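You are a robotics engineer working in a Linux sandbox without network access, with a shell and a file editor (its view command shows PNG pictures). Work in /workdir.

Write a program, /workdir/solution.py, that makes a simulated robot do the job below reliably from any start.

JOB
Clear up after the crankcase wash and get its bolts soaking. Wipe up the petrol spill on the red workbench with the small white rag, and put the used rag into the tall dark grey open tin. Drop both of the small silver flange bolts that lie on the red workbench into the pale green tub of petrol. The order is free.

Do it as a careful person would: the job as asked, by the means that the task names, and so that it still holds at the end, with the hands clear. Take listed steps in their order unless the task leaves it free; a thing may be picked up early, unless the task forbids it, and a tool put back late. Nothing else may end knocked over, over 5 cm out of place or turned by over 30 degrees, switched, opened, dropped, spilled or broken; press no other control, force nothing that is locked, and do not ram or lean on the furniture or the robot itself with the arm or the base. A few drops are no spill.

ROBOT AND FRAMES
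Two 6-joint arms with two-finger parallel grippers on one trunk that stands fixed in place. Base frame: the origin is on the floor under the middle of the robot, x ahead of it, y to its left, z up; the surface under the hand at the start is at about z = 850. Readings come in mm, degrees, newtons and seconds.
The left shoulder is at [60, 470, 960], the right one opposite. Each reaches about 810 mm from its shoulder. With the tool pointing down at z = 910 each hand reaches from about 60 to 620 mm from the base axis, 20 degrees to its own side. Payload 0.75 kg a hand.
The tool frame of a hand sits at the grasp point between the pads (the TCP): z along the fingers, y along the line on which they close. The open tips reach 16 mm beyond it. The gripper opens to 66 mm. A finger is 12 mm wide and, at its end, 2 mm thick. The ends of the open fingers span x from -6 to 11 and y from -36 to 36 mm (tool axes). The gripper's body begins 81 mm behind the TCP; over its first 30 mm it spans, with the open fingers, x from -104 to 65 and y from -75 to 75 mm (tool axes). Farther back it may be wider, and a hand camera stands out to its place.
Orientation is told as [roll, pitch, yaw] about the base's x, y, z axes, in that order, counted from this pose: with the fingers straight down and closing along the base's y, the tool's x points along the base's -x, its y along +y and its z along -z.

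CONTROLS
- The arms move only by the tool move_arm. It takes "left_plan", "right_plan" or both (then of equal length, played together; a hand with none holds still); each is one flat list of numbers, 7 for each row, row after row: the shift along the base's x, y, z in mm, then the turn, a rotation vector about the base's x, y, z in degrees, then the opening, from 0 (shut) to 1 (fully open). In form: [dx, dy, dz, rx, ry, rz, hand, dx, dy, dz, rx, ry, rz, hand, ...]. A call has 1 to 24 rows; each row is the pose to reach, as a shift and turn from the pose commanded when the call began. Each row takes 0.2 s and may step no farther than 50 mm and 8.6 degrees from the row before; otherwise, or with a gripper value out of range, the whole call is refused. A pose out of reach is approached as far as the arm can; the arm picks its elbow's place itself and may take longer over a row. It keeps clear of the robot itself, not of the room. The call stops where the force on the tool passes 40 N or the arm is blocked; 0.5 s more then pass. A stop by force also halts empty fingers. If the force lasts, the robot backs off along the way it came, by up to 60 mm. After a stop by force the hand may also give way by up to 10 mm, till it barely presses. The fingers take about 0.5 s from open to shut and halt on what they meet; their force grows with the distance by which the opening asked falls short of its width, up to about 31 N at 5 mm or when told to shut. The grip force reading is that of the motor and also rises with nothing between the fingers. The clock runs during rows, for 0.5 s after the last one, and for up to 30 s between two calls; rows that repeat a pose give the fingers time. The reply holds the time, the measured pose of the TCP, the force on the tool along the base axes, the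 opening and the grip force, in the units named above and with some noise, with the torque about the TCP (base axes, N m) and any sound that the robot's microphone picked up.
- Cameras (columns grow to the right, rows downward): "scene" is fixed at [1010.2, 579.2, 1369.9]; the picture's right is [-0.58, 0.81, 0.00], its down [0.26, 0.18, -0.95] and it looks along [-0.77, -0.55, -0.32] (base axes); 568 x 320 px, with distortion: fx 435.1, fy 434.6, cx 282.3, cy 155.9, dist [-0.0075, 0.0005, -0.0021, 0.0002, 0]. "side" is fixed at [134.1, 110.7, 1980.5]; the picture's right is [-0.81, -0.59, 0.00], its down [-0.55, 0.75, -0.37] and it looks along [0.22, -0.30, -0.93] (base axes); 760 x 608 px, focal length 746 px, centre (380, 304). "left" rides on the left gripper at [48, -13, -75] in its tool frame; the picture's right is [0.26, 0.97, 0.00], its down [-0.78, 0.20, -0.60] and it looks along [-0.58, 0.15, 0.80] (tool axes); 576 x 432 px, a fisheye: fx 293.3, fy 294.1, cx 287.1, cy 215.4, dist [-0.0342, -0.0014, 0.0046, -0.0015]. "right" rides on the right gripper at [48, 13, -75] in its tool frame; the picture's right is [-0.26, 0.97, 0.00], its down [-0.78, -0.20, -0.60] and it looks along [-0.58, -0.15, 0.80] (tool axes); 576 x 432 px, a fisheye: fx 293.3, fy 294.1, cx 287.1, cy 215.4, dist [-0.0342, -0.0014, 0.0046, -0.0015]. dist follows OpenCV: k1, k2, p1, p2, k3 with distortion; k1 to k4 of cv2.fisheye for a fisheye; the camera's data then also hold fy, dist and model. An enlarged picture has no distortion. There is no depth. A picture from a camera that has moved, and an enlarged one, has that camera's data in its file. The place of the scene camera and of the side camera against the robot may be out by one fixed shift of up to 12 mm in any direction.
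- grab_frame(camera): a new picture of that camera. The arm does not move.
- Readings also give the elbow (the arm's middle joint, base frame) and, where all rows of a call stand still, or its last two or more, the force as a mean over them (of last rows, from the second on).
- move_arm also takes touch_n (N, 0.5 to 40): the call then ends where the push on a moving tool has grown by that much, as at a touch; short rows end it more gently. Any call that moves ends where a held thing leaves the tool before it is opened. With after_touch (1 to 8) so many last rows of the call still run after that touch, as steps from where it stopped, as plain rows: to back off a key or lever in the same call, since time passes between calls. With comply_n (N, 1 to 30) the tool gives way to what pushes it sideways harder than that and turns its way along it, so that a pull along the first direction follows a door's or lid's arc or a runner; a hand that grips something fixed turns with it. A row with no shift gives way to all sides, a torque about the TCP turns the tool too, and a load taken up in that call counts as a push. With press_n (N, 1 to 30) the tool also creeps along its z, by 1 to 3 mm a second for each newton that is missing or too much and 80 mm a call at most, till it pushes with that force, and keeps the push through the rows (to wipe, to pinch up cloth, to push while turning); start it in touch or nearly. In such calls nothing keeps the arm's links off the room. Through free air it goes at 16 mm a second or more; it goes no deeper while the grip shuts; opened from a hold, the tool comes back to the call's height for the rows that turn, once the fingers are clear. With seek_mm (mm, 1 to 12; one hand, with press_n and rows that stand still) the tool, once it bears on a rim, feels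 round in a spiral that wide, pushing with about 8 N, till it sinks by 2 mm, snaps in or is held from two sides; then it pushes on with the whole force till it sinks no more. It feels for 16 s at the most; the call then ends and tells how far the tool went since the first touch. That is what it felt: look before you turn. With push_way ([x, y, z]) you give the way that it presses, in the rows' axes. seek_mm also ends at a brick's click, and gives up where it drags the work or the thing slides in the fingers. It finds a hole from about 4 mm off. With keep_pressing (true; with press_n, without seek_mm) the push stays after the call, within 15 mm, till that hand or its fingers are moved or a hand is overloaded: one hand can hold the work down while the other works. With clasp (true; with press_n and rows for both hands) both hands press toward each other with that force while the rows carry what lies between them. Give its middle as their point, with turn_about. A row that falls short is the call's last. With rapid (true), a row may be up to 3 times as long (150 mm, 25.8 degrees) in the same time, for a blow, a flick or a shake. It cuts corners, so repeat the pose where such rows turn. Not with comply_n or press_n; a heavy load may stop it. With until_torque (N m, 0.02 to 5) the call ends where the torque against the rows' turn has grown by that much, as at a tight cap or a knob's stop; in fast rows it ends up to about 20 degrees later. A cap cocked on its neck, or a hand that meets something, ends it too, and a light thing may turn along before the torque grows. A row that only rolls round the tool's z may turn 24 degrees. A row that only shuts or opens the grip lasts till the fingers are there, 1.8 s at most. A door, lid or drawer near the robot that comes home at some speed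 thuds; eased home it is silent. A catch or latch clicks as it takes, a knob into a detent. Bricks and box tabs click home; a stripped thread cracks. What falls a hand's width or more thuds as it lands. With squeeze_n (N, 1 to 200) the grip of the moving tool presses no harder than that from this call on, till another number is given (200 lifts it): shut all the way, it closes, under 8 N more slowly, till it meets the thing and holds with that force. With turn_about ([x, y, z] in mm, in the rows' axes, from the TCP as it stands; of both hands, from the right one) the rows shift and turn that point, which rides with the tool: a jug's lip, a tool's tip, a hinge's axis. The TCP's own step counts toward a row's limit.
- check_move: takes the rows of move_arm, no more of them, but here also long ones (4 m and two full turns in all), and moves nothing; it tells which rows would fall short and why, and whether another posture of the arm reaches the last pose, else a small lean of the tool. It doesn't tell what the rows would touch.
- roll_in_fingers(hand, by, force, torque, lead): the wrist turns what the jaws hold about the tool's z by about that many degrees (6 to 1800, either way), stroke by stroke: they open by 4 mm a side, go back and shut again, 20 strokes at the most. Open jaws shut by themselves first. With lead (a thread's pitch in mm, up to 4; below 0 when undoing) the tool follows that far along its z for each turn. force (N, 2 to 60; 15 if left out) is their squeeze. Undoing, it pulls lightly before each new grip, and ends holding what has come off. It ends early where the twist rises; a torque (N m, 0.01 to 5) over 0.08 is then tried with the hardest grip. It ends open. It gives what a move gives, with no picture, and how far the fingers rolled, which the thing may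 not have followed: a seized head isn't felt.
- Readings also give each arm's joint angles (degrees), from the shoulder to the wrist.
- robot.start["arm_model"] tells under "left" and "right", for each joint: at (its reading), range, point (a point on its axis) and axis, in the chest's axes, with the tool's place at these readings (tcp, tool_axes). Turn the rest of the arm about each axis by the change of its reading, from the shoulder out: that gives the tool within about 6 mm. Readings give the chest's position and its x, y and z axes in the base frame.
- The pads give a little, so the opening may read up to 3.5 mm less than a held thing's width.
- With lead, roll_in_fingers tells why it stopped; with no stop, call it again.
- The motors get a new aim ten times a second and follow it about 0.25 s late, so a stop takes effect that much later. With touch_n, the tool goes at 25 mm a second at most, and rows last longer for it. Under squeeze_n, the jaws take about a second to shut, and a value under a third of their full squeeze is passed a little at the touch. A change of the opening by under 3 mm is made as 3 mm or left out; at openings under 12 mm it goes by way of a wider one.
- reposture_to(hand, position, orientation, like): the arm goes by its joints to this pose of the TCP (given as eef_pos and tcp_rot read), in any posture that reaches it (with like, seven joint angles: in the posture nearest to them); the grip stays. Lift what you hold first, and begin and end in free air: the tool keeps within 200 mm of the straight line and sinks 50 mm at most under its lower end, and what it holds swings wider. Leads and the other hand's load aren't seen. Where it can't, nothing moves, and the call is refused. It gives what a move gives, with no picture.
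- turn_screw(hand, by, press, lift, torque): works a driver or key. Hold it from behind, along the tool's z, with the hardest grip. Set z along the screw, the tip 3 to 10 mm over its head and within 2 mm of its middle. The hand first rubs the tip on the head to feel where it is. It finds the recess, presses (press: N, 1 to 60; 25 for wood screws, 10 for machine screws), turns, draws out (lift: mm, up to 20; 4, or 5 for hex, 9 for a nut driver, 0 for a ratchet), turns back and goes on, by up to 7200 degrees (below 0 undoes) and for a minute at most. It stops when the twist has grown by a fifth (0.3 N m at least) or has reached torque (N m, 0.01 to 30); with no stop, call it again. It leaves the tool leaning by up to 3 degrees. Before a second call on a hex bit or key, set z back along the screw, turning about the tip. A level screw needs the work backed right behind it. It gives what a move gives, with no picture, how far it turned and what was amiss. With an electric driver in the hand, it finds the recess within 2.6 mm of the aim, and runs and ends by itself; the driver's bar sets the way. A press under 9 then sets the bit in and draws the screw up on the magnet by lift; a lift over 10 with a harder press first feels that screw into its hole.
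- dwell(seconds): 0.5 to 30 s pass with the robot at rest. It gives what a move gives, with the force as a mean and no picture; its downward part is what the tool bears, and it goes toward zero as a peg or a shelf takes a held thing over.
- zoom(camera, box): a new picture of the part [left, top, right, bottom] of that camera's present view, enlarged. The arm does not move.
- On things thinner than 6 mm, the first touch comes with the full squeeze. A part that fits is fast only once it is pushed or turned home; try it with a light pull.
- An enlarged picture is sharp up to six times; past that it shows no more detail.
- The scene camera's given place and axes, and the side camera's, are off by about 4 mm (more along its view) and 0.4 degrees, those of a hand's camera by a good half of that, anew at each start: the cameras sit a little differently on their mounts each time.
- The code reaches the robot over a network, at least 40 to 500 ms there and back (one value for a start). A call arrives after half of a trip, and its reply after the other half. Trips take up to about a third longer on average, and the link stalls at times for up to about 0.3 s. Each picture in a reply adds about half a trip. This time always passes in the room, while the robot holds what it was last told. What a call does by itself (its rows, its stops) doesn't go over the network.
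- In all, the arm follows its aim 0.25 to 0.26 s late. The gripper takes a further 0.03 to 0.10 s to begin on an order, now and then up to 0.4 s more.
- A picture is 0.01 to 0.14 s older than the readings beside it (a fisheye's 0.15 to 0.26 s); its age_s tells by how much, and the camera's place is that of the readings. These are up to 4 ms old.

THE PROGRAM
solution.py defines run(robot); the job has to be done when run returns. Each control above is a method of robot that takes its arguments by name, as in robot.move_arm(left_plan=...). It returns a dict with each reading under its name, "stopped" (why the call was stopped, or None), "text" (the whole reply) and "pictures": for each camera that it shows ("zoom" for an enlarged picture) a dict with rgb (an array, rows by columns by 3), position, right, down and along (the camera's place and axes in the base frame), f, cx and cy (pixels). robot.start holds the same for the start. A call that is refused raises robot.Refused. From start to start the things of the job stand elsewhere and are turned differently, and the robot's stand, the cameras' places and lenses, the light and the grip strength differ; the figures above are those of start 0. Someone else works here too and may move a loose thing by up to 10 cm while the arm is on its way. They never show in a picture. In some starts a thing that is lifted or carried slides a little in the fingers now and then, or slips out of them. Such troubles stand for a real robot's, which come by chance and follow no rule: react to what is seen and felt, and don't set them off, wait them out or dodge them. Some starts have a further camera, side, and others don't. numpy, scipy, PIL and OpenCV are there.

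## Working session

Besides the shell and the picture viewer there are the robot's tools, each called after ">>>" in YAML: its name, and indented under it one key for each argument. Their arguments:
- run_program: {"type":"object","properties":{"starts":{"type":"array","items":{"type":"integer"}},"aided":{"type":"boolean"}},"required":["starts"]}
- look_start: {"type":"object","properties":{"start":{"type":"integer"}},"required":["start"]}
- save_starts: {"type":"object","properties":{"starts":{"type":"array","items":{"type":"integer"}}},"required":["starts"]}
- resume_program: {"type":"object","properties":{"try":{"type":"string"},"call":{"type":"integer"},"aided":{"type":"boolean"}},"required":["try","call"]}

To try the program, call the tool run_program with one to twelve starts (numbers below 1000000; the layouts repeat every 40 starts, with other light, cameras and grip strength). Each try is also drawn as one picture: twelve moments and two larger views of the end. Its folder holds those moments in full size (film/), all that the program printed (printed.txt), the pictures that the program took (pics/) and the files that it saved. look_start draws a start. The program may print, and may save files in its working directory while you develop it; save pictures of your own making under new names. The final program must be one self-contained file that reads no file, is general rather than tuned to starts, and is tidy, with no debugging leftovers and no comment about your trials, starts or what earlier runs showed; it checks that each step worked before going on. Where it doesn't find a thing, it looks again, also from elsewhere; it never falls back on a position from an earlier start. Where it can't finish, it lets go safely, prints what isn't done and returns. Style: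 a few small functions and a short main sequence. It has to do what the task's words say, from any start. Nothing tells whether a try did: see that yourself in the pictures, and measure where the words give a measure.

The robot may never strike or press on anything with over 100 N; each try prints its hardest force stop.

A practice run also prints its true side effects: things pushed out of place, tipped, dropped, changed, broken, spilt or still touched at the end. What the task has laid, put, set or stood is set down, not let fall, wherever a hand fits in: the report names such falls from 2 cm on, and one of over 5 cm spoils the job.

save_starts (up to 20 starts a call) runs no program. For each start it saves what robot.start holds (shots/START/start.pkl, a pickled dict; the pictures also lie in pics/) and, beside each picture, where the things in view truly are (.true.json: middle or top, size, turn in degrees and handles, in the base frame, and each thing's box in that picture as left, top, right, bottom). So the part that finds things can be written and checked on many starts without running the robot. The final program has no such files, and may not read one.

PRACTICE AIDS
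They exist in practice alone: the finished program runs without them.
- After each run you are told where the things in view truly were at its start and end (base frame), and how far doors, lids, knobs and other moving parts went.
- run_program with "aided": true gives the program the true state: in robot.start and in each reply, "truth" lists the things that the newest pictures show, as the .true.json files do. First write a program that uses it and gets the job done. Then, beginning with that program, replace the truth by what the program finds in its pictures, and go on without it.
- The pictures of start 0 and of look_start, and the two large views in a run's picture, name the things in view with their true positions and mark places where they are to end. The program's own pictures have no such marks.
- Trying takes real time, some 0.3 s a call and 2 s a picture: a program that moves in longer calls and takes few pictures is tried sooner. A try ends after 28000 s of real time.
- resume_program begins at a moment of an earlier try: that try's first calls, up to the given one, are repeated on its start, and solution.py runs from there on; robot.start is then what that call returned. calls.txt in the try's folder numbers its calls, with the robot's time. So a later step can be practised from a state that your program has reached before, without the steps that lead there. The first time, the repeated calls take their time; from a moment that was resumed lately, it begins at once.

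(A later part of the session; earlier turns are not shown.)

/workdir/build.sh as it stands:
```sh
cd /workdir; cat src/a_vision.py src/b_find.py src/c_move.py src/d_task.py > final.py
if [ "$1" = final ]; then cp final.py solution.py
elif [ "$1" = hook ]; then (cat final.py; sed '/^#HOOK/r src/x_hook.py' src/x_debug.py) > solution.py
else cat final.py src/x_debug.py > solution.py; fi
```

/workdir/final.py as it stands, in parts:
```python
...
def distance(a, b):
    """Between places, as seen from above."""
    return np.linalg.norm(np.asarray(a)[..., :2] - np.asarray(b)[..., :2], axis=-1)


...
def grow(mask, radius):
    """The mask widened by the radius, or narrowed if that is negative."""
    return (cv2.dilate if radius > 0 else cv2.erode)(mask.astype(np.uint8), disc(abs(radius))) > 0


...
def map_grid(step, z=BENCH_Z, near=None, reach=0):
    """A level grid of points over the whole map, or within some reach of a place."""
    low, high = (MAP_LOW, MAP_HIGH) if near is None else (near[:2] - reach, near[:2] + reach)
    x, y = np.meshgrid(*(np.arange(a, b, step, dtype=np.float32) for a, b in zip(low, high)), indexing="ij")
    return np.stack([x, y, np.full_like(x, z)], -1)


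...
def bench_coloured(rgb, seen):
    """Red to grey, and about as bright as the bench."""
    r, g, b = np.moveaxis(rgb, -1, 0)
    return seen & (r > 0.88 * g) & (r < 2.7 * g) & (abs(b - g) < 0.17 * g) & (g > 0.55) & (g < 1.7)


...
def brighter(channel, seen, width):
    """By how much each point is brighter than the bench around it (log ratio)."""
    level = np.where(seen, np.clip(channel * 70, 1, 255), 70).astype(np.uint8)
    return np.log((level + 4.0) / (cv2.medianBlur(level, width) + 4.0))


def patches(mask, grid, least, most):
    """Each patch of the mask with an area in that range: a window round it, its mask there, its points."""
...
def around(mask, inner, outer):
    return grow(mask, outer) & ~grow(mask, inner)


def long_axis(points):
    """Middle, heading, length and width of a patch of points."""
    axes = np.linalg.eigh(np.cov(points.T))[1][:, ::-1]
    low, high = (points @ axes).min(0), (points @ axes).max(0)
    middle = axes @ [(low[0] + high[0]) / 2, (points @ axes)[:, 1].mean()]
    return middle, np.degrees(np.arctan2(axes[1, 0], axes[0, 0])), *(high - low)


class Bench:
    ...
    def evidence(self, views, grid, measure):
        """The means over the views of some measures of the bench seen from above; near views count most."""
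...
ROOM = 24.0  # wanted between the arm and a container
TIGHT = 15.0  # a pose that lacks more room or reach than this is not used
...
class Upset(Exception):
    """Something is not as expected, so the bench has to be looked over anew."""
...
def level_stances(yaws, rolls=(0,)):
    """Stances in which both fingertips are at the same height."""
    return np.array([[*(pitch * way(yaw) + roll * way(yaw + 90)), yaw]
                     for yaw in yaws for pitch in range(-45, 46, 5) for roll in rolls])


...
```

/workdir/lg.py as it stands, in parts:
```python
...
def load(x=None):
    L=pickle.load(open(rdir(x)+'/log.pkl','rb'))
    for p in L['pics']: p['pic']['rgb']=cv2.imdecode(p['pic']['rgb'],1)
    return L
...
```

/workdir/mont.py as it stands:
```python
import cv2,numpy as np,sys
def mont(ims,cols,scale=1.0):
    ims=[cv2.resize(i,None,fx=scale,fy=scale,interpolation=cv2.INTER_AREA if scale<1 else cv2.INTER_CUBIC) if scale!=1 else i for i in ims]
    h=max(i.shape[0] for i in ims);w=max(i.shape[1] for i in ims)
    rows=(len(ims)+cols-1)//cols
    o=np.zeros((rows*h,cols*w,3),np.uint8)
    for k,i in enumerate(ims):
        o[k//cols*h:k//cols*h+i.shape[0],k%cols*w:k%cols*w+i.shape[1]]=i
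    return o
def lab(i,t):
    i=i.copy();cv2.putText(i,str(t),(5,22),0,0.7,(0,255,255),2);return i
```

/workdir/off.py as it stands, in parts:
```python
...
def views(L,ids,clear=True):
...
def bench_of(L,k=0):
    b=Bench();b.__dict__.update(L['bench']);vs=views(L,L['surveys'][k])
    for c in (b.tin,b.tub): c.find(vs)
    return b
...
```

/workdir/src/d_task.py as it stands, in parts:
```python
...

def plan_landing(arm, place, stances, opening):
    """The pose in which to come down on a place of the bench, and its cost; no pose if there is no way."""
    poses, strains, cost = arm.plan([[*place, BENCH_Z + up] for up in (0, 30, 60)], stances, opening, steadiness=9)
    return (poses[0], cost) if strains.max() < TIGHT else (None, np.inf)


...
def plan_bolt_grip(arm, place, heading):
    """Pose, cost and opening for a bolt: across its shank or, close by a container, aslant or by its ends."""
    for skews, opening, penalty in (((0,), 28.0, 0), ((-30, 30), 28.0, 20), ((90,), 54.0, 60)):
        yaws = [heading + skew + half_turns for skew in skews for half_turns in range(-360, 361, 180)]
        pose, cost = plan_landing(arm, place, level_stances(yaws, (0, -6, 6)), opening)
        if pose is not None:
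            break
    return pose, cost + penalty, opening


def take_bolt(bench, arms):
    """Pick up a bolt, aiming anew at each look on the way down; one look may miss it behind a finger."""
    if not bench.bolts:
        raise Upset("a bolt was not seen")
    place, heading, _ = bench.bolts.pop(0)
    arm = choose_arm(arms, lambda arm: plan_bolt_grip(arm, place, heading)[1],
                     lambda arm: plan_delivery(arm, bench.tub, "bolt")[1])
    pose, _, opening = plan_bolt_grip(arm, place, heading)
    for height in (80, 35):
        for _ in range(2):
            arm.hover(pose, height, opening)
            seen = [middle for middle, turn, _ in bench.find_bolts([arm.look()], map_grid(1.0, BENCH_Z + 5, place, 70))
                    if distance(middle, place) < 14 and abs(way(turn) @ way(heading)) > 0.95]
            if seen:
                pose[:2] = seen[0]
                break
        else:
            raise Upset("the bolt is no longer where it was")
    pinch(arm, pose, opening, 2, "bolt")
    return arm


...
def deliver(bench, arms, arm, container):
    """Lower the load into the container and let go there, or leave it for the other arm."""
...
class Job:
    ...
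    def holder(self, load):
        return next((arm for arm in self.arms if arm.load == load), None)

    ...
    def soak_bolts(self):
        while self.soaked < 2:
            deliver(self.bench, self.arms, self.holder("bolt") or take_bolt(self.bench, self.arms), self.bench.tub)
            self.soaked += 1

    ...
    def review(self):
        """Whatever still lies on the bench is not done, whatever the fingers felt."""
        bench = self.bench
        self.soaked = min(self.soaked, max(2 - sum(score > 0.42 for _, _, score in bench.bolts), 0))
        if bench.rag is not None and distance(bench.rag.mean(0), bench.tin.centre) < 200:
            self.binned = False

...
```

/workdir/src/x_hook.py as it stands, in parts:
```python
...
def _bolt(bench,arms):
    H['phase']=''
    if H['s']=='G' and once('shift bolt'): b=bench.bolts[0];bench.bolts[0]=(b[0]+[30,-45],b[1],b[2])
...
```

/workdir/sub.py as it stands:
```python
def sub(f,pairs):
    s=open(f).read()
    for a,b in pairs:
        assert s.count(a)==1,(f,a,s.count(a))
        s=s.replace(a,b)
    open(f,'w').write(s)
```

```bash
cd /workdir && cat src/c_move.py && cat src/x_hook.py && cat src/x_debug.py
```

```text
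# ---------------------------------------------------------------- moving the arms
# A pose is the place of the fingertips and a stance: the hand's lean toward x and toward y, and its yaw.

DOWN = Rot.from_euler("y", 180, degrees=True)
UPPER_ARM, FOREARM, WRIST = 306.0, 300.0, 216.0  # the last is from the wrist to the fingertips
EASY_REACH, REACH = 545.0, 585.0  # from shoulder to wrist; a stretched arm reads its friction as a large force
ROOM = 24.0  # wanted between the arm and a container
TIGHT = 15.0  # a pose that lacks more room or reach than this is not used
HANG = {"rag": 70.0, "bolt": 22.0, None: 0.0}  # how far a load may reach below the fingertips
EMPTY = 0.4  # shut fingers that read less than this hold nothing
FINGER_BALLS = np.array([(0, 2, 10, 6), (2, 7, -8, 10), (3, 14, -30, 15), (-3, 20, -55, 24)], float)  # x, y, z, radius
BODY_BALLS = np.array([(x, y, -96, 15) for x in (-30, 10, 50) for y in (-60, -20, 20, 60)]
                      + [(x, y, -96, 15) for x in (-60, -89) for y in (-25, 25)]
                      + [(48, 0, -85, 25), (0, -35, -135, 40), (0, 35, -135, 40), (0, 0, -195, 48)], float)


class Upset(Exception):
    """Something is not as expected, so the bench has to be looked over anew."""


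def turn_of(poses):
    poses = np.asarray(poses, float)
    lean, yaw = poses[..., [4, 3, 5]] * [-1, 1, 0], poses[..., 3:] * [0, 0, 1]
    return Rot.from_rotvec(lean, degrees=True) * Rot.from_rotvec(yaw, degrees=True) * DOWN


def way(degrees):
    return np.array([np.cos(np.radians(degrees)), np.sin(np.radians(degrees))])


def at_height(pose, z):
    return np.array([*pose[:2], z, *pose[3:]])


def in_steps(poses, step):
    """The path through the poses, after the first, in steps of at most that many mm and 7 degrees."""
    path = []
    for a, b in zip(poses, poses[1:]):
        turn = np.linalg.norm((b - a)[3:5]) + abs((b - a)[5])
        count = int(max(np.linalg.norm((b - a)[:3]) / step, turn / 7)) + 1
        path.extend(np.linspace(a, b, count + 1)[1:])


def level_stances(yaws, rolls=(0,)):
    """Stances in which both fingertips are at the same height."""
    return np.array([[*(pitch * way(yaw) + roll * way(yaw + 90)), yaw]
                     for yaw in yaws for pitch in range(-45, 46, 5) for roll in rolls])


FREE_STANCES = np.array([[*(lean * way(side)), yaw] for yaw in range(-180, 181, 30) for lean in (0, 12, 24, 36, 48)
                         for side in range(0, 360 if lean else 1, 30)])


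class Arm:
    """One arm, with the correction that turns its readings into the true pose of the hand."""

    def __init__(self, robot, bench, name):
        self.robot, self.bench, self.name = robot, bench, name
        self.side = 1 if name == "left" else -1
        self.shoulder = np.add(robot.start["arm_model"][name]["point"][1], robot.start["chest position"])
        self.offset, self.twist = np.zeros(3), Rot.identity()
        self.opening, self.load, self.reach = FULL_OPENING, None, REACH
        self.read(robot.start)

    def read(self, reply):
        self.tcp, self.width = np.array(reply[f"{self.name}_eef_pos"]), reply[f"{self.name}_width"]
        self.turn = Rot.from_euler("xyz", reply[f"{self.name}_tcp_rot"], degrees=True) * DOWN

    def azimuth(self, places):
        return np.degrees(np.arctan2(places[..., 1] - self.shoulder[1], places[..., 0] - self.shoulder[0]))

    @property
    def pose(self):
        turn = self.twist * self.turn
        tip, back = self.tcp + self.offset + turn.apply([0, 0, TIP]), turn.apply([0, 0, -1])
        lean = back[:2] / (np.linalg.norm(back[:2]) + 1e-9) * np.degrees(np.arccos(min(back[2], 1)))
        yaw = (turn_of([0, 0, 0, *lean, 0]).inv() * turn).as_rotvec(degrees=True)[2]
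        return np.array([*tip, *lean, self.azimuth(tip) + (180 - yaw - self.azimuth(tip)) % 360 - 180])

    @property
    def release_opening(self):
        return max(self.width + 10, 26.0) if self.opening == 0 else 26.0

    def strain(self, poses, opening):
        """By how many mm each pose lacks reach or room."""
        axes = turn_of(poses).as_matrix()
        wrist = poses[:, :3] - WRIST * axes[..., 2]
        out, span = wrist - self.shoulder, np.linalg.norm(wrist - self.shoulder, axis=1)
        rise = np.arcsin(out[:, 2] / span) + np.arccos(
            np.clip((UPPER_ARM ** 2 + span ** 2 - FOREARM ** 2) / (2 * UPPER_ARM * span), -1, 1))
        elbow = self.shoulder + UPPER_ARM * np.c_[(way(self.azimuth(wrist)) * np.cos(rise)).T, np.sin(rise)]
        bend = np.degrees(np.arccos(np.clip(np.sum((wrist - elbow) * axes[..., 2], 1) / FOREARM, -1, 1)))
        beyond = np.max([span - self.reach, bend - 120, 20 - bend, abs(poses[:, 5] - self.azimuth(wrist)) - 140], 0)
        fingers = FINGER_BALLS + [0, opening / 2, 0, 0]
        balls = np.vstack([fingers, fingers * [1, -1, 1, 1], BODY_BALLS])
        points = np.hstack([poses[:, None, :3] + (balls[:, :3] - [0, 0, TIP]) @ axes.transpose(0, 2, 1),
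                            wrist[:, None] + np.array([[0.15], [0.3], [0.5], [0.7]]) * (elbow - wrist)[:, None]])
        radii, body = np.r_[balls[:, 3], [38] * 4], np.s_[:, 2 * len(fingers):]
        walls, others = (gap - radii for gap in self.bench.gaps(points))
        gap = np.minimum(walls.min(1), (points[..., 2] - radii - BENCH_Z)[body].min(1))
        return (3 * beyond.clip(0) + 0.1 * (span - EASY_REACH).clip(0)
                + (ROOM - gap).clip(0) + 0.4 * (ROOM - others[body].min(1)).clip(0))

    def plan(self, places, stances, opening, steadiness=0.3):
        """The poses at a row of places that are best off for reach, room and sight; their strains and mean cost."""
        poses = np.dstack(np.broadcast_arrays(np.array(places)[:, None], stances[None]))
        strains = self.strain(poses.reshape(-1, 6), opening).reshape(poses.shape[:2])
        glance = np.degrees(np.arccos(-turn_of(poses[0]).apply([-0.6, 0, 0.8])[:, 2]))
        costs = (strains + strains ** 2 / 20 + 0.12 * distance(stances, [0, 0]) + 0.15 * (glance - 50).clip(0)
                 + 0.02 * abs(stances[:, 2] - self.azimuth(poses[0, 0])))
        change = steadiness * np.linalg.norm(stances[:, None] - stances, axis=-1)
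        for i in range(len(costs) - 2, -1, -1):
            costs[i] += (costs[i + 1] + change).min(1)
        chosen = [costs[0].argmin()]
        for row in costs[1:]:
            chosen.append((row + change[chosen[-1]]).argmin())
        index = np.arange(len(chosen)), chosen
        return poses[index], strains[index], costs[0].min() / len(costs)

    def within_reach(self, pose):
        """The pose drawn toward the shoulder, if it is too far out."""
        out = pose[:3] - turn_of(pose).apply([0, 0, WRIST]) - self.shoulder
        share = np.sqrt(max(self.reach ** 2 - out[2] ** 2, 0)) / np.hypot(*out[:2])
        return pose - np.r_[out[:2] * max(1 - share, 0), 0, 0, 0, 0]

    def follow(self, poses, step=35, hold=1, **options):
        """Move through the poses. Raises Upset if the arm is stopped or loses its load."""
        path = in_steps([self.pose, *poses], step)
        path = np.vstack([path] + [path[-1]] * hold)
        tcp, turn = self.tcp, self.turn
        for part in np.array_split(path, (len(path) + 19) // 20):
            tcps = part[:, :3] - turn_of(part).apply([0, 0, TIP]) - self.offset
            turns = self.twist.inv() * turn_of(part)
            rows = np.c_[tcps - tcp, (turns * turn.inv()).as_rotvec(degrees=True),
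                         np.full(len(part), self.opening / FULL_OPENING)]
            try:
                reply = self.robot.move_arm(**{f"{self.name}_plan": rows.ravel().tolist()}, **options)
            except self.robot.Refused as refusal:
                raise Upset(f"a move was refused: {refusal}") from refusal
            self.read(reply)
            tcp, turn = tcps[-1], turns[-1]
            if self.load and self.width < EMPTY:
                lost, self.load = self.load, None
                raise Upset(f"the {lost} slipped out of the fingers")
            if reply["stopped"]:
                self.reach = max(self.reach - 15, EASY_REACH)
                raise Upset(f"the {self.name} arm was stopped: {reply['stopped']}")

    def press(self, poses, force, **options):
        self.follow(poses, press_n=force, push_way=[0, 0, -1], **options)

    def touch_down(self, pose, force):
        """Come down close above the bench, then on till the fingers press on it."""
        for _ in range(3):
            if self.pose[2] > BENCH_Z + 10:
                self.follow([at_height(pose, BENCH_Z + 6)], step=15)
        self.press([self.pose], force, hold=6)

    def lift(self, height):
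        self.follow([self.within_reach(at_height(self.pose, BENCH_Z + height))], step=20)

    def go(self, goal):
        """Rise, cross and come down to the goal, by the lowest route that has room."""
        start, routes = self.pose, []
        for extra, share in itertools.product(range(0, 241, 30), (0.5, 0.15, 0.85)):
            height = max(start[2], goal[2]) + extra
            up, down = (self.within_reach(at_height(pose, height)) for pose in (start, goal))
            turning = np.r_[(up + down)[:3] / 2, up[3:] + share * (down - up)[3:]]
            path = in_steps([start, up, turning, down, goal], 15)
            under = self.bench.gaps(path[:, :3] - [0, 0, HANG[self.load]])[0]
            lack = self.strain(path, self.opening) + (ROOM + HANG[self.load] / 3 - under).clip(0)
            routes.append((np.sum(lack ** 2) / 20 + extra / 10 + abs(share - 0.5), [up], [turning, down], [goal]))
        for leg in min(routes, key=lambda route: route[0])[1:]:
            if np.linalg.norm(leg[-1] - self.pose) > 4:
                self.follow(leg)

    def hover(self, pose, height, least_opening):
        """Go above the pose, with the fingers as far open and out of the picture as there is room for."""
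        above = self.within_reach(at_height(pose, BENCH_Z + height))
        self.opening = min(np.linspace(FULL_OPENING, least_opening, 4), key=lambda w: self.strain(above[None], w)[0] // 5)
        self.go(above)

    def look(self, mask_rag=True):
        """Take a picture with the hand's camera and correct the hand's pose by it, if it fits the map."""
        picture = self.robot.grab_frame(camera=self.name)["pictures"][self.name]
        in_the_way = [self.tcp + self.turn.apply((np.array(hull) + [0, self.width / 2, 0]) * [1, side, 1])
                      for hull in FINGER_HULLS for side in (-1, 1)]
        if self.load == "rag" and mask_rag:
            in_the_way.append(self.tcp + np.array([[*(radius * way(angle)), z] for angle in range(0, 360, 60)
                                                   for radius, z in ((20, -10), (55, -80))]))
        view = View(picture, in_the_way)
        lever = view.read_pos - self.tcp
        view.correct(np.r_[self.offset + self.twist.apply(lever) - lever, self.twist.as_rotvec(degrees=True)])
        if self.bench.joint:
            locate(view, self.bench.joint)
        self.twist = Rot.from_rotvec(view.error[3:], degrees=True)
        self.offset = view.pos - self.twist.apply(lever) - self.tcp
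        return view

    def let_go(self):
        self.load, self.opening = None, min(self.release_opening, FULL_OPENING)
        self.follow([self.pose], hold=4)

    def park(self):
        rest = np.array([300.0, self.side * 470.0, 1140.0, 0, 0, 0])
        if np.linalg.norm(self.pose - rest) > 30:
            self.go(rest)
SCEN={(418,-453):'M',(465,-339):'B',(368,-9):'N',(338,-29):'J',(422,-401):'O',(399,-334):'A',(420,-396):'C',(462,-441):'J',(454,-45):'L',(413,-365):'M',(422,-91):'P'}
H=dict(s='',done=set(),rubs=0,phase='')
def once(k):
    if k in H['done']: return False
    H['done'].add(k);say('   HOOK',H['s'],k);return True
def slip(arm):
    o=arm.robot.move_arm(**{arm.name+'_plan':[0,0,0,0,0,0,.3]*6+[0,0,0,0,0,0,0]*5});arm.read(o)
def before(owner,name,pre):
    g=owner[name] if isinstance(owner,dict) else getattr(owner,name)
    def f(*a,**k): pre(*a,**k);return g(*a,**k)
    if isinstance(owner,dict): owner[name]=f
    else: setattr(owner,name,f)
def _init(job,robot):
    for t in robot.start.get('truth',[]):
        if 'tin' in t['name']:
            for k,v in SCEN.items():
                if distance(k,t['centre'])<2.5: H['s']=v
before(Job,'__init__',_init)
def _rub(*a): H['rubs']+=1;H['phase']='rub';H['n']=0
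before(globals(),'rub',_rub)
def _deliver(bench,arms,arm,c):
    H['phase']=c.name;H['n']=0;s=H['s']
    if s=='F' and c.name=='tub' and 'slip' in H['done'] and once('shift tub'): c.centre=c.centre+[-40,-45]
    if s in 'MNO' and s and c.name=='tub' and once('near'):
        gap={'M':14,'N':18,'O':32}[s];best=None
        for ang in range(0,360,30):
            p=c.centre+way(ang)*(c.radius+gap+8);yaw=arm.pose[5]
            # the bolt lies along the tool's x; turn the hand so that it lies along the wall
            st=level_stances([ang+90+k for k in range(-540,361,180)],(0,-12,12,-24,24,-33,33))
            q,cost=plan_landing(arm,p,st,12)
            if q is not None and p[0]>bench.front+25 and (best is None or cost<best[0]): best=cost,q
        q=best[1];say('   HOOK at',rnd(q));arm.go(at_height(q,920));arm.look();arm.follow([at_height(q,862)],step=10);arm.load=None;arm.opening=13.;arm.follow([arm.pose],hold=5);arm.lift(90);arm.opening=26.
        raise Upset('hook left the bolt by the tub')
    if s=='P' and c.name=='tin' and once('shift tin'): c.centre=c.centre+[-30,45]
    if s=='G' and c.name=='tin' and once('shift tin'): c.centre=c.centre+[-40,50]
before(globals(),'deliver',_deliver)
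def _bolt(bench,arms):
    H['phase']=''
    if H['s']=='G' and once('shift bolt'): b=bench.bolts[0];bench.bolts[0]=(b[0]+[30,-45],b[1],b[2])
before(globals(),'take_bolt',_bolt)
def _rag(bench,arms,c):
    H['phase']=''
    if H['s']=='G' and once('shift rag'): bench.rag=bench.rag+[-50,-20]
before(globals(),'take_rag',_rag)
_pinch=pinch
def pinch(arm,pose,opening,force,load):
    if H['s']=='I' and load=='rag' and once('edge'): pose=pose+[-38,-12,0,0,0,0]
    _pinch(arm,pose,opening,force,load)
    if H['s']=='K' and load=='bolt' and once('slip'): slip(arm)
    if H['s']=='B' and load=='rag' and once('slip'): slip(arm)
_f=Arm.follow
def follow(arm,poses,*a,**k):
    s,ph=H['s'],H['phase'];H['n']=H.get('n',0)+1
    half=(s=='L' and ph=='tin' or s=='F' and ph=='tub') and len(poses)==2 and arm.load
    if half and once('slip'): _f(arm,[(arm.pose+poses[0])/2]);slip(arm)
    _f(arm,poses,*a,**k)
    if arm.load=='rag':
        if s=='A' and H['rubs']==2 and H['n']==1 and once('slip'): slip(arm)
        if s=='C' and ph=='tin' and H['n']==1 and once('slip'): slip(arm)
        if s=='D' and len(poses)>10 and once('slip'): slip(arm)
Arm.follow=follow
def _wet(bench,arm):
    if H['s']=='J' and once('slip'): slip(arm)
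before(globals(),'wet_points',_wet)


# ---- development logging (not part of the final program)
import pickle, time, traceback
TXT=open('log.txt','w'); PICS=[]; STATE={}; T0=time.time()
def say(*a): print(*a,file=TXT,flush=True)
def rnd(x,n=0): return np.round(np.array(x,float),n).tolist() if n else np.round(np.array(x,float)).astype(int).tolist()
class Spy:
    def __init__(s,r): s.r=r;s.start=r.start;s.Refused=r.Refused;s.last=None;s.truth={};s.n=0
    def __getattr__(s,k):
        def f(**kw):
            o=getattr(s.r,k)(**kw);s.last=o;s.n+=1
            if k=='move_arm':
                s.move=o
                if 'sound' in o['text'].lower() or 'heard' in o['text'].lower(): say('      SOUND',[l for l in o['text'].split('\n') if 'sound' in l.lower() or 'heard' in l.lower()])
            for t in o.get('truth',[]) or []:
                c=np.array(t['centre'])
                if t['name'] in s.truth and np.linalg.norm(c-s.truth[t['name']])>8 and c[2]<(865 if 'bolt' in t['name'] else 855 if 'rag' in t['name'] else 2000): say('      TRUTH moved',t['name'],rnd(s.truth[t['name']]),rnd(c))
                s.truth[t['name']]=c
            return o
        return f
def wrap(owner,name,after):
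    g=getattr(owner,name) if not isinstance(owner,dict) else owner[name]
    def f(*a,**k):
        try: r=g(*a,**k)
        except Upset as e:
            after(e,*a,**k);raise
        after(r,*a,**k);return r
    if isinstance(owner,dict): owner[name]=f
    else: setattr(owner,name,f)
def _follow(r,arm,poses,**k):
    o=arm.robot.move;p=arm.pose
    say(f"{arm.robot.n} t{o['t']:.0f}/{time.time()-T0:.0f} {arm.name[0]} {len(poses)} at",rnd(p),'err',rnd(p-poses[-1]),'F',rnd(o[arm.name+'_force']),'w',arm.width,o[arm.name+'_finger_force'],'P' if 'press_n' in k else '',r or '')
def _look(v,arm,**k):
    pic=dict(arm.robot.last['pictures'][arm.name]);PICS.append(dict(pic=pic,error=v.error,clear=np.packbits(v.clear),pose=arm.pose,hand=arm.name,load=arm.load,truth=arm.robot.last.get('truth')));v.id=len(PICS)-1
    say(f'   look {v.id}',v.fitted,rnd(v.error,1),'true',rnd(arm.pose,1))
def _update(r,b,views):
    say('   SURVEY',[v.id for v in views],'tin',b.tin.centre,'tub',b.tub.centre,'rag',None if b.rag is None else (rnd(b.rag.mean(0)),len(b.rag)*4),'spill',None if b.spill is None else (rnd(b.spill.mean(0)),len(b.spill)*4),'front',b.front)
    for v in views: PICS[v.id]['error']=v.error
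    STATE.setdefault('surveys',[]).append([v.id for v in views]);STATE['bench']={k:v for k,v in b.__dict__.items() if k in('joint','spill','others','front')}
wrap(Arm,'follow',_follow);wrap(Arm,'look',_look);wrap(Bench,'update',_update)
wrap(Bench,'find_bolts',lambda r,*a:say('   bolts',[(rnd(b[0],1),round(b[1]),round(float(b[2]),2)) for b in r]))
wrap(Bench,'still_wet',lambda r,*a:say('   wet',len(r[0]),round(r[1],2),rnd(r[0].mean(0)) if len(r[0]) else ''))
wrap(Container,'likeness',lambda r,c,*a:say('   like',c.name,round(float(r.max()),2)))
wrap(Container,'find',lambda r,c,*a,**k:say('   find',c.name,r,c.centre))
for _n in('survey','take_bolt','take_rag','pinch','rub','deliver','set_down'):
    wrap(globals(),_n,lambda r,*a,_n=_n,**k:say('== END',_n,r if isinstance(r,(Upset,bool)) else ''))
#HOOK
_run=run
def run(robot):
    t=time.time()
    try: _run(Spy(robot))
    except Exception: say(traceback.format_exc());print(traceback.format_exc()[-600:])
    finally:
        for p in PICS:
            if p['pic']['rgb'].ndim==3: p['pic']['rgb']=cv2.imencode('.png',p['pic']['rgb'])[1]
        pickle.dump(dict(pics=PICS,**STATE),open('log.pkl','wb'));say('real',round(time.time()-t),'cpu',round(time.process_time()))
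```

```bash
cd /workdir && cp -r src src_v12 && cat sub.py && python3 - <<'EOF'
from sub import sub
sub('src/d_task.py',[
('''def plan_landing(arm, place, stances, opening):''','''def plan_landing(arm, place, stances, opening, limit=TIGHT):'''),
('''strains.max() < TIGHT else (None, np.inf)''','''strains.max() < limit else (None, np.inf)'''),
('''    for skews, opening, penalty in (((0,), 28.0, 0), ((-30, 30), 28.0, 20), ((90,), 54.0, 60)):
''','''    for skews, opening, limit, penalty in (((0,), 28, TIGHT, 0), ((-30, 30), 28, TIGHT, 20), ((90,), 54, ROOM, 60)):
'''),
('''level_stances(yaws, (0, -6, 6)), opening)
''','''level_stances(yaws, (0, -6, 6)), opening, limit)
'''),
('''def take_bolt(bench, arms):
    """Pick up a bolt, aiming anew at each look on the way down; one look may miss it behind a finger."""
    if not bench.bolts:
        raise Upset("a bolt was not seen")
    place, heading, _ = bench.bolts.pop(0)
''','''def take_bolt(bench, arms, missing):
    """Pick up the handiest bolt, aiming anew at each look on the way down; one look may miss it behind a finger."""
    if not bench.bolts:
        raise Upset("a bolt was not seen")
    costs = [min(plan_bolt_grip(arm, *bolt[:2])[1] for arm in arms) for bolt in bench.bolts[:missing]]
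    place, heading, _ = bench.bolts.pop(np.argmin(costs))
'''),
('''            deliver(self.bench, self.arms, self.holder("bolt") or take_bolt(self.bench, self.arms), self.bench.tub)
''','''            arm = self.holder("bolt") or take_bolt(self.bench, self.arms, 2 - self.soaked)
            deliver(self.bench, self.arms, arm, self.bench.tub)
'''),
('score > 0.42','score > 0.38'),
])
sub('src/x_hook.py',[('def _bolt(bench,arms):','def _bolt(bench,arms,missing):')])
EOF
bash build.sh hook; awk 'length>120{print FILENAME": "FNR": "length}' src/[a-d]_*.py; cat sumlog.sh; ls runs | tail -30
```

```text
def sub(f,pairs):
    s=open(f).read()
    for a,b in pairs:
        assert s.count(a)==1,(f,a,s.count(a))
        s=s.replace(a,b)
    open(f,'w').write(s)
src/b_find.py: 40: 121
src/b_find.py: 159: 121
src/c_move.py: 183: 122
for s in "$@"; do d=$(ls -d runs/*_start$s | tail -1); echo "#### $d"; grep -E "SURVEY|like|bolts|wet|END (pinch|deliver|wipe|set|take|rub|survey) .|look [0-9]+ False|real|stopped|slipped|SOUND|Error|TRUTH moved (waste|pale)" $d/log.txt | grep -v -E "look ([0-9]|1[01]) False" | sed 's/, /,/g; s/SURVEY \[[0-9,]*\]/SURVEY/; s/  */ /g' | cut -c1-170 | tr '\n' ';' ; echo; done
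011_start19
011_start2
011_start4
011_start5
011_start8
011_start9
012_start17
012_start2
012_start44
012_start49
012_start50
012_start53
012_start55
012_start58
012_start81
012_start85
012_start88
012_start99
013_start121
013_start125
013_start128
013_start139
013_start55
013_start57
013_start82
013_start84
013_start89
013_start90
013_start93
013_start98
```

View /workdir/start0/pics/000_scene.png

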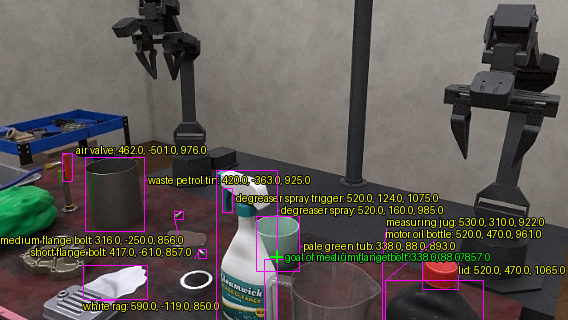

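>>> run_program:
  starts: [161,179]
  aided: true

```text
start 161: the program ran to its end; ended at 411 s after 248 calls; force stops 0; side effects: none; picture: runs/014_start161/film.png
truly, at the start (base frame, mm): white rag middle [640.0, -169.0, 850.0], its own corners [[701.0, -212.0, 851.0], [677.0, -132.0, 850.0], [598.0, -135.0, 850.0], [580.0, -190.0, 850.0]], 100% lying open; waste petrol tin middle [418.0, -453.0, 925.0], turned -172.0 degrees; short flange bolt middle [275.0, -12.0, 857.0], turned 127.0 degrees; pale green tub middle [425.0, 51.0, 893.0], turned 155.0 degrees; medium flange bolt middle [267.0, -67.0, 856.0], turned -150.0 degrees; lid middle [570.0, 420.0, 1065.0], turned 90.0 degrees; motor oil bottle middle [570.0, 420.0, 961.0], turned 90.0 degrees; measuring jug middle [580.0, 260.0, 922.0], turned -70.0 degrees; degreaser spray trigger middle [570.0, 74.0, 1075.0], turned to -0.0 degrees (shut 0.0, open 20.0)
truly, at the end (base frame, mm): white rag middle [409.0, -451.0, 862.0], its own corners [[430.0, -488.0, 856.0], [442.0, -444.0, 854.0], [396.0, -462.0, 854.0], [375.0, -425.0, 854.0]], 40% lying open; waste petrol tin middle [418.0, -453.0, 925.0], turned -172.0 degrees; short flange bolt middle [404.0, 47.0, 858.0], turned 52.0 degrees; pale green tub middle [425.0, 51.0, 893.0], turned 155.0 degrees; medium flange bolt middle [437.0, 48.0, 860.0], turned -64.0 degrees; air valve middle [512.0, -551.0, 976.0], turned to 0.0 degrees (shut 0.0, open 90.0); lid middle [570.0, 420.0, 1065.0], turned 90.0 degrees; motor oil bottle middle [570.0, 420.0, 961.0], turned 90.0 degrees; measuring jug middle [580.0, 260.0, 922.0], turned -70.0 degrees
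truly, parts that move: degreaser spray trigger turns from 0 (shut) to 20 (open) degrees: -0 at the start, -0 to -0 on the way, -0 at the end; air valve turns from 0 (shut) to 90 (open) degrees: 0 at the start, 0 to 0 on the way, 0 at the end
Looking again: hook left the bolt by the tub.
All done.

start 179: the program ran to its end; ended at 1536 s after 898 calls; force stops 0; side effects: none; picture: runs/014_start179/film.png
truly, at the start (base frame, mm): white rag middle [590.0, -119.0, 850.0], its own corners [[651.0, -163.0, 851.0], [627.0, -82.0, 850.0], [548.0, -85.0, 850.0], [529.0, -141.0, 850.0]], 100% lying open; waste petrol tin middle [413.0, -365.0, 925.0], turned 92.0 degrees; short flange bolt middle [208.0, 33.0, 857.0], turned -148.0 degrees; pale green tub middle [316.0, 123.0, 893.0], turned -30.0 degrees; medium flange bolt middle [268.0, -236.0, 856.0], turned 42.0 degrees; lid middle [520.0, 470.0, 1065.0], turned 90.0 degrees; motor oil bottle middle [520.0, 470.0, 961.0], turned 90.0 degrees; air valve middle [462.0, -501.0, 976.0], turned to 0.0 degrees (shut 0.0, open 90.0); measuring jug middle [530.0, 310.0, 922.0], turned -70.0 degrees; degreaser spray trigger middle [520.0, 123.0, 1075.0], turned to -0.0 degrees (shut 0.0, open 20.0); degreaser spray middle [520.0, 160.0, 985.0], turned 90.0 degrees
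truly, at the end (base frame, mm): white rag middle [401.0, -372.0, 861.0], its own corners [[421.0, -372.0, 854.0], [419.0, -340.0, 857.0], [380.0, -384.0, 854.0], [372.0, -402.0, 861.0]], 37% lying open; waste petrol tin middle [413.0, -365.0, 925.0], turned 92.0 degrees; short flange bolt middle [327.0, 104.0, 860.0], turned -38.0 degrees; pale green tub middle [316.0, 123.0, 893.0], turned -30.0 degrees; medium flange bolt middle [266.0, 100.0, 854.0], turned 123.0 degrees; lid middle [520.0, 470.0, 1065.0], turned 90.0 degrees; air valve middle [462.0, -501.0, 976.0], turned to 0.0 degrees (shut 0.0, open 90.0); motor oil bottle middle [520.0, 470.0, 961.0], turned 90.0 degrees; measuring jug middle [530.0, 310.0, 922.0], turned -70.0 degrees; degreaser spray trigger middle [520.0, 123.0, 1075.0], turned to -0.0 degrees (shut 0.0, open 20.0); degreaser spray middle [520.0, 160.0, 985.0], turned 90.0 degrees
truly, parts that move: air valve turns from 0 (shut) to 90 (open) degrees: 0 at the start, 0 to 0 on the way, 0 at the end; degreaser spray trigger turns from 0 (shut) to 20 (open) degrees: -0 at the start, -0 to -0 on the way, -0 at the end
Looking again: hook left the bolt by the tub.
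Looking again: no hand gets at the thing.
Looking again: the bolt is no longer where it was.
Looking again: the bolt is no longer where it was.
Looking again: a bolt was not seen.
Looking again: the bolt is no longer where it was.
Looking again: a bolt was not seen.
Looking again: the bolt is no longer where it was.
Looking again: the bolt is no longer where it was.
Looking again: a bolt was not seen.
Looking again: the bolt is no longer where it was.
Looking again: the bolt is no longer where it was.
Not done: 1 bolt(s) not in the tub.
```

```bash
cd /workdir && grep -n -E "HOOK|bolts|END|SURVEY" runs/014_start179/log.txt | cut -c1-200 | head -70; cat lg.py
```

```text
53:   bolts [([206.6, 32.1], -146, 0.53), ([267.2, -237.6], -138, 0.5), ([639.8, -61.5], 91, 0.32)]
54:   SURVEY [0, 1, 2, 3, 4, 5, 6, 7, 8, 9, 10, 11] tin [ 413. -367.] tub [315.5 122. ] rag ([591, -124], 7916) spill ([387, -148], 6628) front 190.0
55:== END survey 
59:   bolts [([267.9, -236.9], -137, 0.56)]
63:   bolts [([267.9, -236.9], -137, 0.57)]
68:== END pinch 
69:== END take_bolt 
70:   HOOK M near
71:   HOOK at [256, 88, 850, -29, -17, 120]
132:   bolts [([206.4, 31.8], -147, 0.5), ([640.0, -61.6], 91, 0.3)]
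133:   SURVEY [15, 16, 17, 18, 19, 20, 21, 22, 23, 24, 25, 26] tin [ 413. -367.] tub [315.5 120.5] rag ([592, -123], 10140) spill ([387, -148], 6628) front 190.0
134:== END survey 
138:   bolts [([206.3, 31.8], -149, 0.51)]
141:   bolts [([206.0, 31.7], -150, 0.51)]
146:== END pinch 
147:== END take_bolt 
159:== END deliver 
160:== END take_bolt no hand gets at the thing
215:   bolts [([263.4, 97.0], 127, 0.58), ([640.1, -61.5], 91, 0.35)]
216:   SURVEY [30, 31, 32, 33, 34, 35, 36, 37, 38, 39, 40, 41] tin [ 413. -367.] tub [315.5 122. ] rag ([592, -123], 10132) spill ([387, -148], 6628) front 190.0
217:== END survey 
221:   bolts []
226:   bolts [([263.5, 96.7], 127, 0.58)]
231:   bolts []
234:   bolts []
235:== END take_bolt the bolt is no longer where it was
288:   bolts [([263.1, 97.0], 126, 0.58)]
289:   SURVEY [46, 47, 48, 49, 50, 51, 52, 53, 54, 55, 56, 57] tin [ 413. -367.] tub [315.5 120.5] rag ([592, -123], 10104) spill ([387, -148], 6628) front 190.0
290:== END survey 
294:   bolts []
299:   bolts []
300:== END take_bolt the bolt is no longer where it was
354:   bolts []
355:   SURVEY [60, 61, 62, 63, 64, 65, 66, 67, 68, 69, 70, 71] tin [ 413. -367.] tub [315.5 120.5] rag ([592, -123], 10156) spill ([387, -148], 6628) front 190.0
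356:== END survey 
357:== END take_bolt a bolt was not seen
408:   bolts [([263.3, 97.1], 127, 0.58), ([640.0, -62.6], 92, 0.33)]
409:   SURVEY [72, 73, 74, 75, 76, 77, 78, 79, 80, 81, 82, 83] tin [ 413. -367.] tub [315.5 122. ] rag ([592, -123], 10152) spill ([387, -148], 6628) front 190.0
410:== END survey 
414:   bolts []
419:   bolts [([263.4, 97.0], 127, 0.57)]
424:   bolts []
427:   bolts []
428:== END take_bolt the bolt is no longer where it was
481:   bolts [([263.0, 97.1], 126, 0.58)]
482:   SURVEY [88, 89, 90, 91, 92, 93, 94, 95, 96, 97, 98, 99] tin [ 413. -367.] tub [315.5 120.5] rag ([592, -123], 10088) spill ([387, -148], 6628) front 190.0
483:== END survey 
494:== END pinch 
495:== END take_rag 
505:== END rub 
514:== END rub 
530:== END deliver 
585:   bolts []
586:   SURVEY [106, 107, 108, 109, 110, 111, 112, 113, 114, 115, 116, 117] tin [ 413. -367.] tub [315.5 120.5] rag None spill ([387, -148], 6628) front 190.0
587:== END survey 
588:== END take_bolt a bolt was not seen
639:   bolts [([263.1, 97.0], 126, 0.57)]
640:   SURVEY [118, 119, 120, 121, 122, 123, 124, 125, 126, 127, 128, 129] tin [ 413. -367.] tub [315.5 122. ] rag None spill ([387, -148], 6628) front 190.0
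641:== END survey 
645:   bolts []
650:   bolts [([263.3, 96.7], 127, 0.57)]
655:   bolts []
658:   bolts []
659:== END take_bolt the bolt is no longer where it was
713:   bolts [([263.2, 97.0], 126, 0.57)]
714:   SURVEY [134, 135, 136, 137, 138, 139, 140, 141, 142, 143, 144, 145] tin [ 413. -367.] tub [315.5 120.5] rag None spill ([387, -148], 6628) front 190.0
715:== END survey 
719:   bolts []
724:   bolts [([263.5, 96.9], 128, 0.57)]
729:   bolts []
import sys,glob,pickle,os
from mont import *
def rdir(x=None):
    if x is None or x=='-': return max(glob.glob('runs/*'),key=os.path.getmtime)
    return x if '/' in x else sorted(glob.glob(f'runs/*_start{x}'))[-1]
def load(x=None):
    L=pickle.load(open(rdir(x)+'/log.pkl','rb'))
    for p in L['pics']: p['pic']['rgb']=cv2.imdecode(p['pic']['rgb'],1)
    return L
if __name__=='__main__':
    L=load(sys.argv[1]);ids=eval('np.r_['+sys.argv[2]+']')
    sc=float(sys.argv[3]) if len(sys.argv)>3 else 0.75
    cv2.imwrite('v/a.jpg',mont([lab(L['pics'][i]['pic']['rgb'][:,:,::-1],i) for i in ids],int(3/sc+0.01),sc),[1,88])
```

```bash
cd /workdir && sed -n 217,235p runs/014_start179/log.txt | cut -c1-200; python3 lg.py 179 42:46 0.75
```

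```text
== END survey 
184 t334/480 l 2 at [259, 96, 1137, -34, -19, -143] err [-4, -1, -2, 2, 0, 0] F [-3, 22, -14] w 65.9 0.0  
185 t336/482 l 1 at [264, 98, 935, -36, -19, -143] err [1, 1, 5, 0, 0, 0] F [0, -6, 6] w 65.9 0.0  
   look 42 True [-1.5, -4.7, 6.3, -1.0, -1.8, 0.1] true [263.4, 89.7, 939.1, -36.9, -15.6, -143.9]
   bolts []
187 t338/484 l 1 at [263, 93, 951, -37, -18, -145] err [0, 3, -18, 0, -2, -1] F [0, 3, -9] w 65.9 0.1  
188 t340/485 l 2 at [262, 94, 972, -36, -19, -143] err [-1, -3, 3, 0, 0, 0] F [-1, 6, -8] w 65.9 0.0  
189 t341/486 l 1 at [262, 96, 945, -36, -17, -143] err [-1, -1, 15, 0, 2, 1] F [0, -5, 6] w 65.9 0.1  
   look 43 True [-1.5, -4.4, 5.7, -1.0, -1.8, 0.1] true [262.5, 96.1, 944.4, -35.9, -17.3, -142.6]
   bolts [([263.5, 96.7], 127, 0.58)]
191 t343/488 l 1 at [264, 99, 957, -36, -19, -143] err [2, 3, -17, 0, -2, -1] F [0, 3, -9] w 65.9 0.1  
192 t344/489 l 2 at [263, 96, 976, -35, -19, -143] err [0, -1, 2, 0, 0, 0] F [-1, 5, -9] w 65.9 0.2  
193 t346/490 l 1 at [264, 96, 901, -36, -18, -143] err [0, -1, 16, 0, 2, 1] F [2, -6, 5] w 65.9 0.1  
   look 44 True [-1.3, -4.6, 6.0, -1.1, -1.6, 0.0] true [263.8, 95.3, 901.2, -35.4, -17.4, -142.7]
   bolts []
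195 t348/493 l 1 at [264, 97, 884, -36, -19, -143] err [1, 1, -1, 0, 0, 0] F [0, -2, 6] w 65.9 0.2  
   look 45 True [-1.3, -4.0, 6.5, -1.4, -1.5, -0.1] true [264.1, 97.2, 884.5, -35.8, -18.7, -143.2]
   bolts []
== END take_bolt the bolt is no longer where it was
```

View /workdir/v/a.jpg

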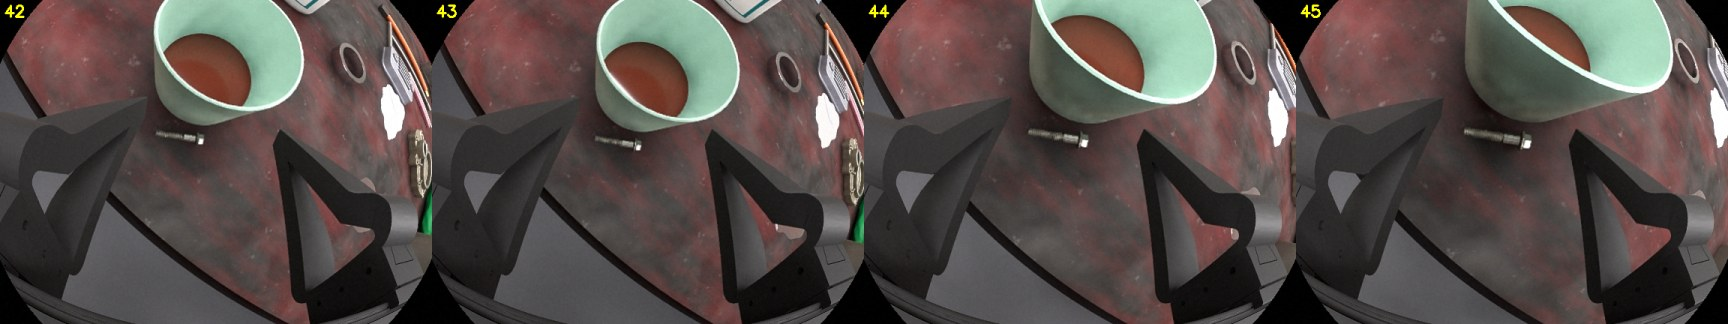

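```bash
cd /workdir && cat off.py && cat > t21.py <<'EOF'
from off import *
import final as F
L=load('179');b=bench_of(L)
b.tub.centre=np.array([315.5,122.]);b.tin.centre=np.array([413.,-367.])
for ids in ([42],[43],[44],[45],range(15,27),range(60,72)):
    vs=views(L,ids);grid=F.map_grid(1.0,855,np.array([263.,97.]),70)
    shine,bare,seen=b.evidence(vs,grid,lambda rgb,seen:[np.clip(F.brighter(rgb[...,1],seen,25),0,0.6),F.bench_coloured(rgb,seen),seen])
    for limit in (0.12,0.2,0.3):
        for w,m,p in F.patches(F.grow(F.grow(shine>limit,2),-2),grid,40,1520):
            mid,h,l,wd=F.long_axis(p);ring=F.around(m,3,12)
            if F.distance(mid,[263,97])<20: print(ids,limit,np.round(mid),len(p),'l',round(l),'w',round(wd),'sc',round(np.percentile(shine[w][m],75)-4*shine[w][ring].mean()-0.01*abs(l-39),2),'bare',round(bare[w][ring].mean(),2),'seen',round(seen[w][ring].mean(),2))
EOF
python3 t21.py
```

```text
from lg import *
exec(open('final.py').read())
def views(L,ids,clear=True):
    out=[]
    for i in ids:
        p=L['pics'][i];hs=[]
        v=View(p['pic'],[]);v.correct(p['error'])
        if clear: v.clear=np.unpackbits(p['clear']).reshape(432,576)>0
        else:
            R=turn_of(p['pose']);t=p['pose'][:3]-R.apply([0,0,16]);r=v.read_pos,v.read_rot
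            D=Rot.from_rotvec(p['error'][3:],degrees=True);t=v.read_pos+D.inv().apply(t-v.pos);R=D.inv()*R
            v=View(p['pic'],[t+R.apply((np.array(h)+[0,1.5,0])*[1,s,1]) for h in FINGER_HULLS for s in(-1,1)]);v.correct(p['error'])
        v.rgb=balanced(p['pic']['rgb'],v.clear);out.append(v)
    return out
def bench_of(L,k=0):
    b=Bench();b.__dict__.update(L['bench']);vs=views(L,L['surveys'][k])
    for c in (b.tin,b.tub): c.find(vs)
    return b
def g8(x): return cv2.cvtColor(np.clip(x*255,0,255).astype(np.uint8),8)
def c8(rgb,seen): return (np.clip(rgb[...,::-1]*100,0,255)*(0.4+0.6*seen[...,None])).astype(np.uint8)
[42] 0.12 [264.  97.] 224 l 41 w 9 sc 0.57 bare 0.51 seen 0.65
[42] 0.2 [264.  97.] 209 l 41 w 9 sc 0.57 bare 0.51 seen 0.66
[42] 0.3 [264.  96.] 189 l 41 w 8 sc 0.58 bare 0.52 seen 0.67
[43] 0.12 [263.  97.] 232 l 41 w 9 sc 0.57 bare 0.62 seen 0.77
[43] 0.2 [263.  97.] 216 l 41 w 9 sc 0.57 bare 0.62 seen 0.77
[43] 0.3 [263.  97.] 201 l 41 w 8 sc 0.57 bare 0.62 seen 0.77
[44] 0.12 [264.  97.] 234 l 41 w 10 sc 0.57 bare 0.5 seen 0.72
[44] 0.2 [264.  97.] 215 l 41 w 9 sc 0.57 bare 0.5 seen 0.73
[44] 0.3 [264.  97.] 196 l 41 w 8 sc 0.57 bare 0.5 seen 0.74
[45] 0.12 [264.  97.] 225 l 42 w 10 sc 0.57 bare 0.43 seen 0.74
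[45] 0.2 [264.  97.] 213 l 42 w 9 sc 0.57 bare 0.43 seen 0.75
[45] 0.3 [264.  97.] 204 l 41 w 8 sc 0.57 bare 0.43 seen 0.76
range(15, 27) 0.12 [263.  97.] 301 l 43 w 10 sc 0.54 bare 0.59 seen 0.76
range(15, 27) 0.2 [263.  97.] 259 l 43 w 8 sc 0.54 bare 0.59 seen 0.78
range(15, 27) 0.3 [263.  97.] 222 l 42 w 7 sc 0.56 bare 0.58 seen 0.79
range(60, 72) 0.12 [263.  97.] 309 l 44 w 9 sc 0.51 bare 0.59 seen 0.76
range(60, 72) 0.2 [263.  97.] 256 l 42 w 8 sc 0.54 bare 0.58 seen 0.78
range(60, 72) 0.3 [263.  97.] 212 l 40 w 7 sc 0.57 bare 0.58 seen 0.79
```

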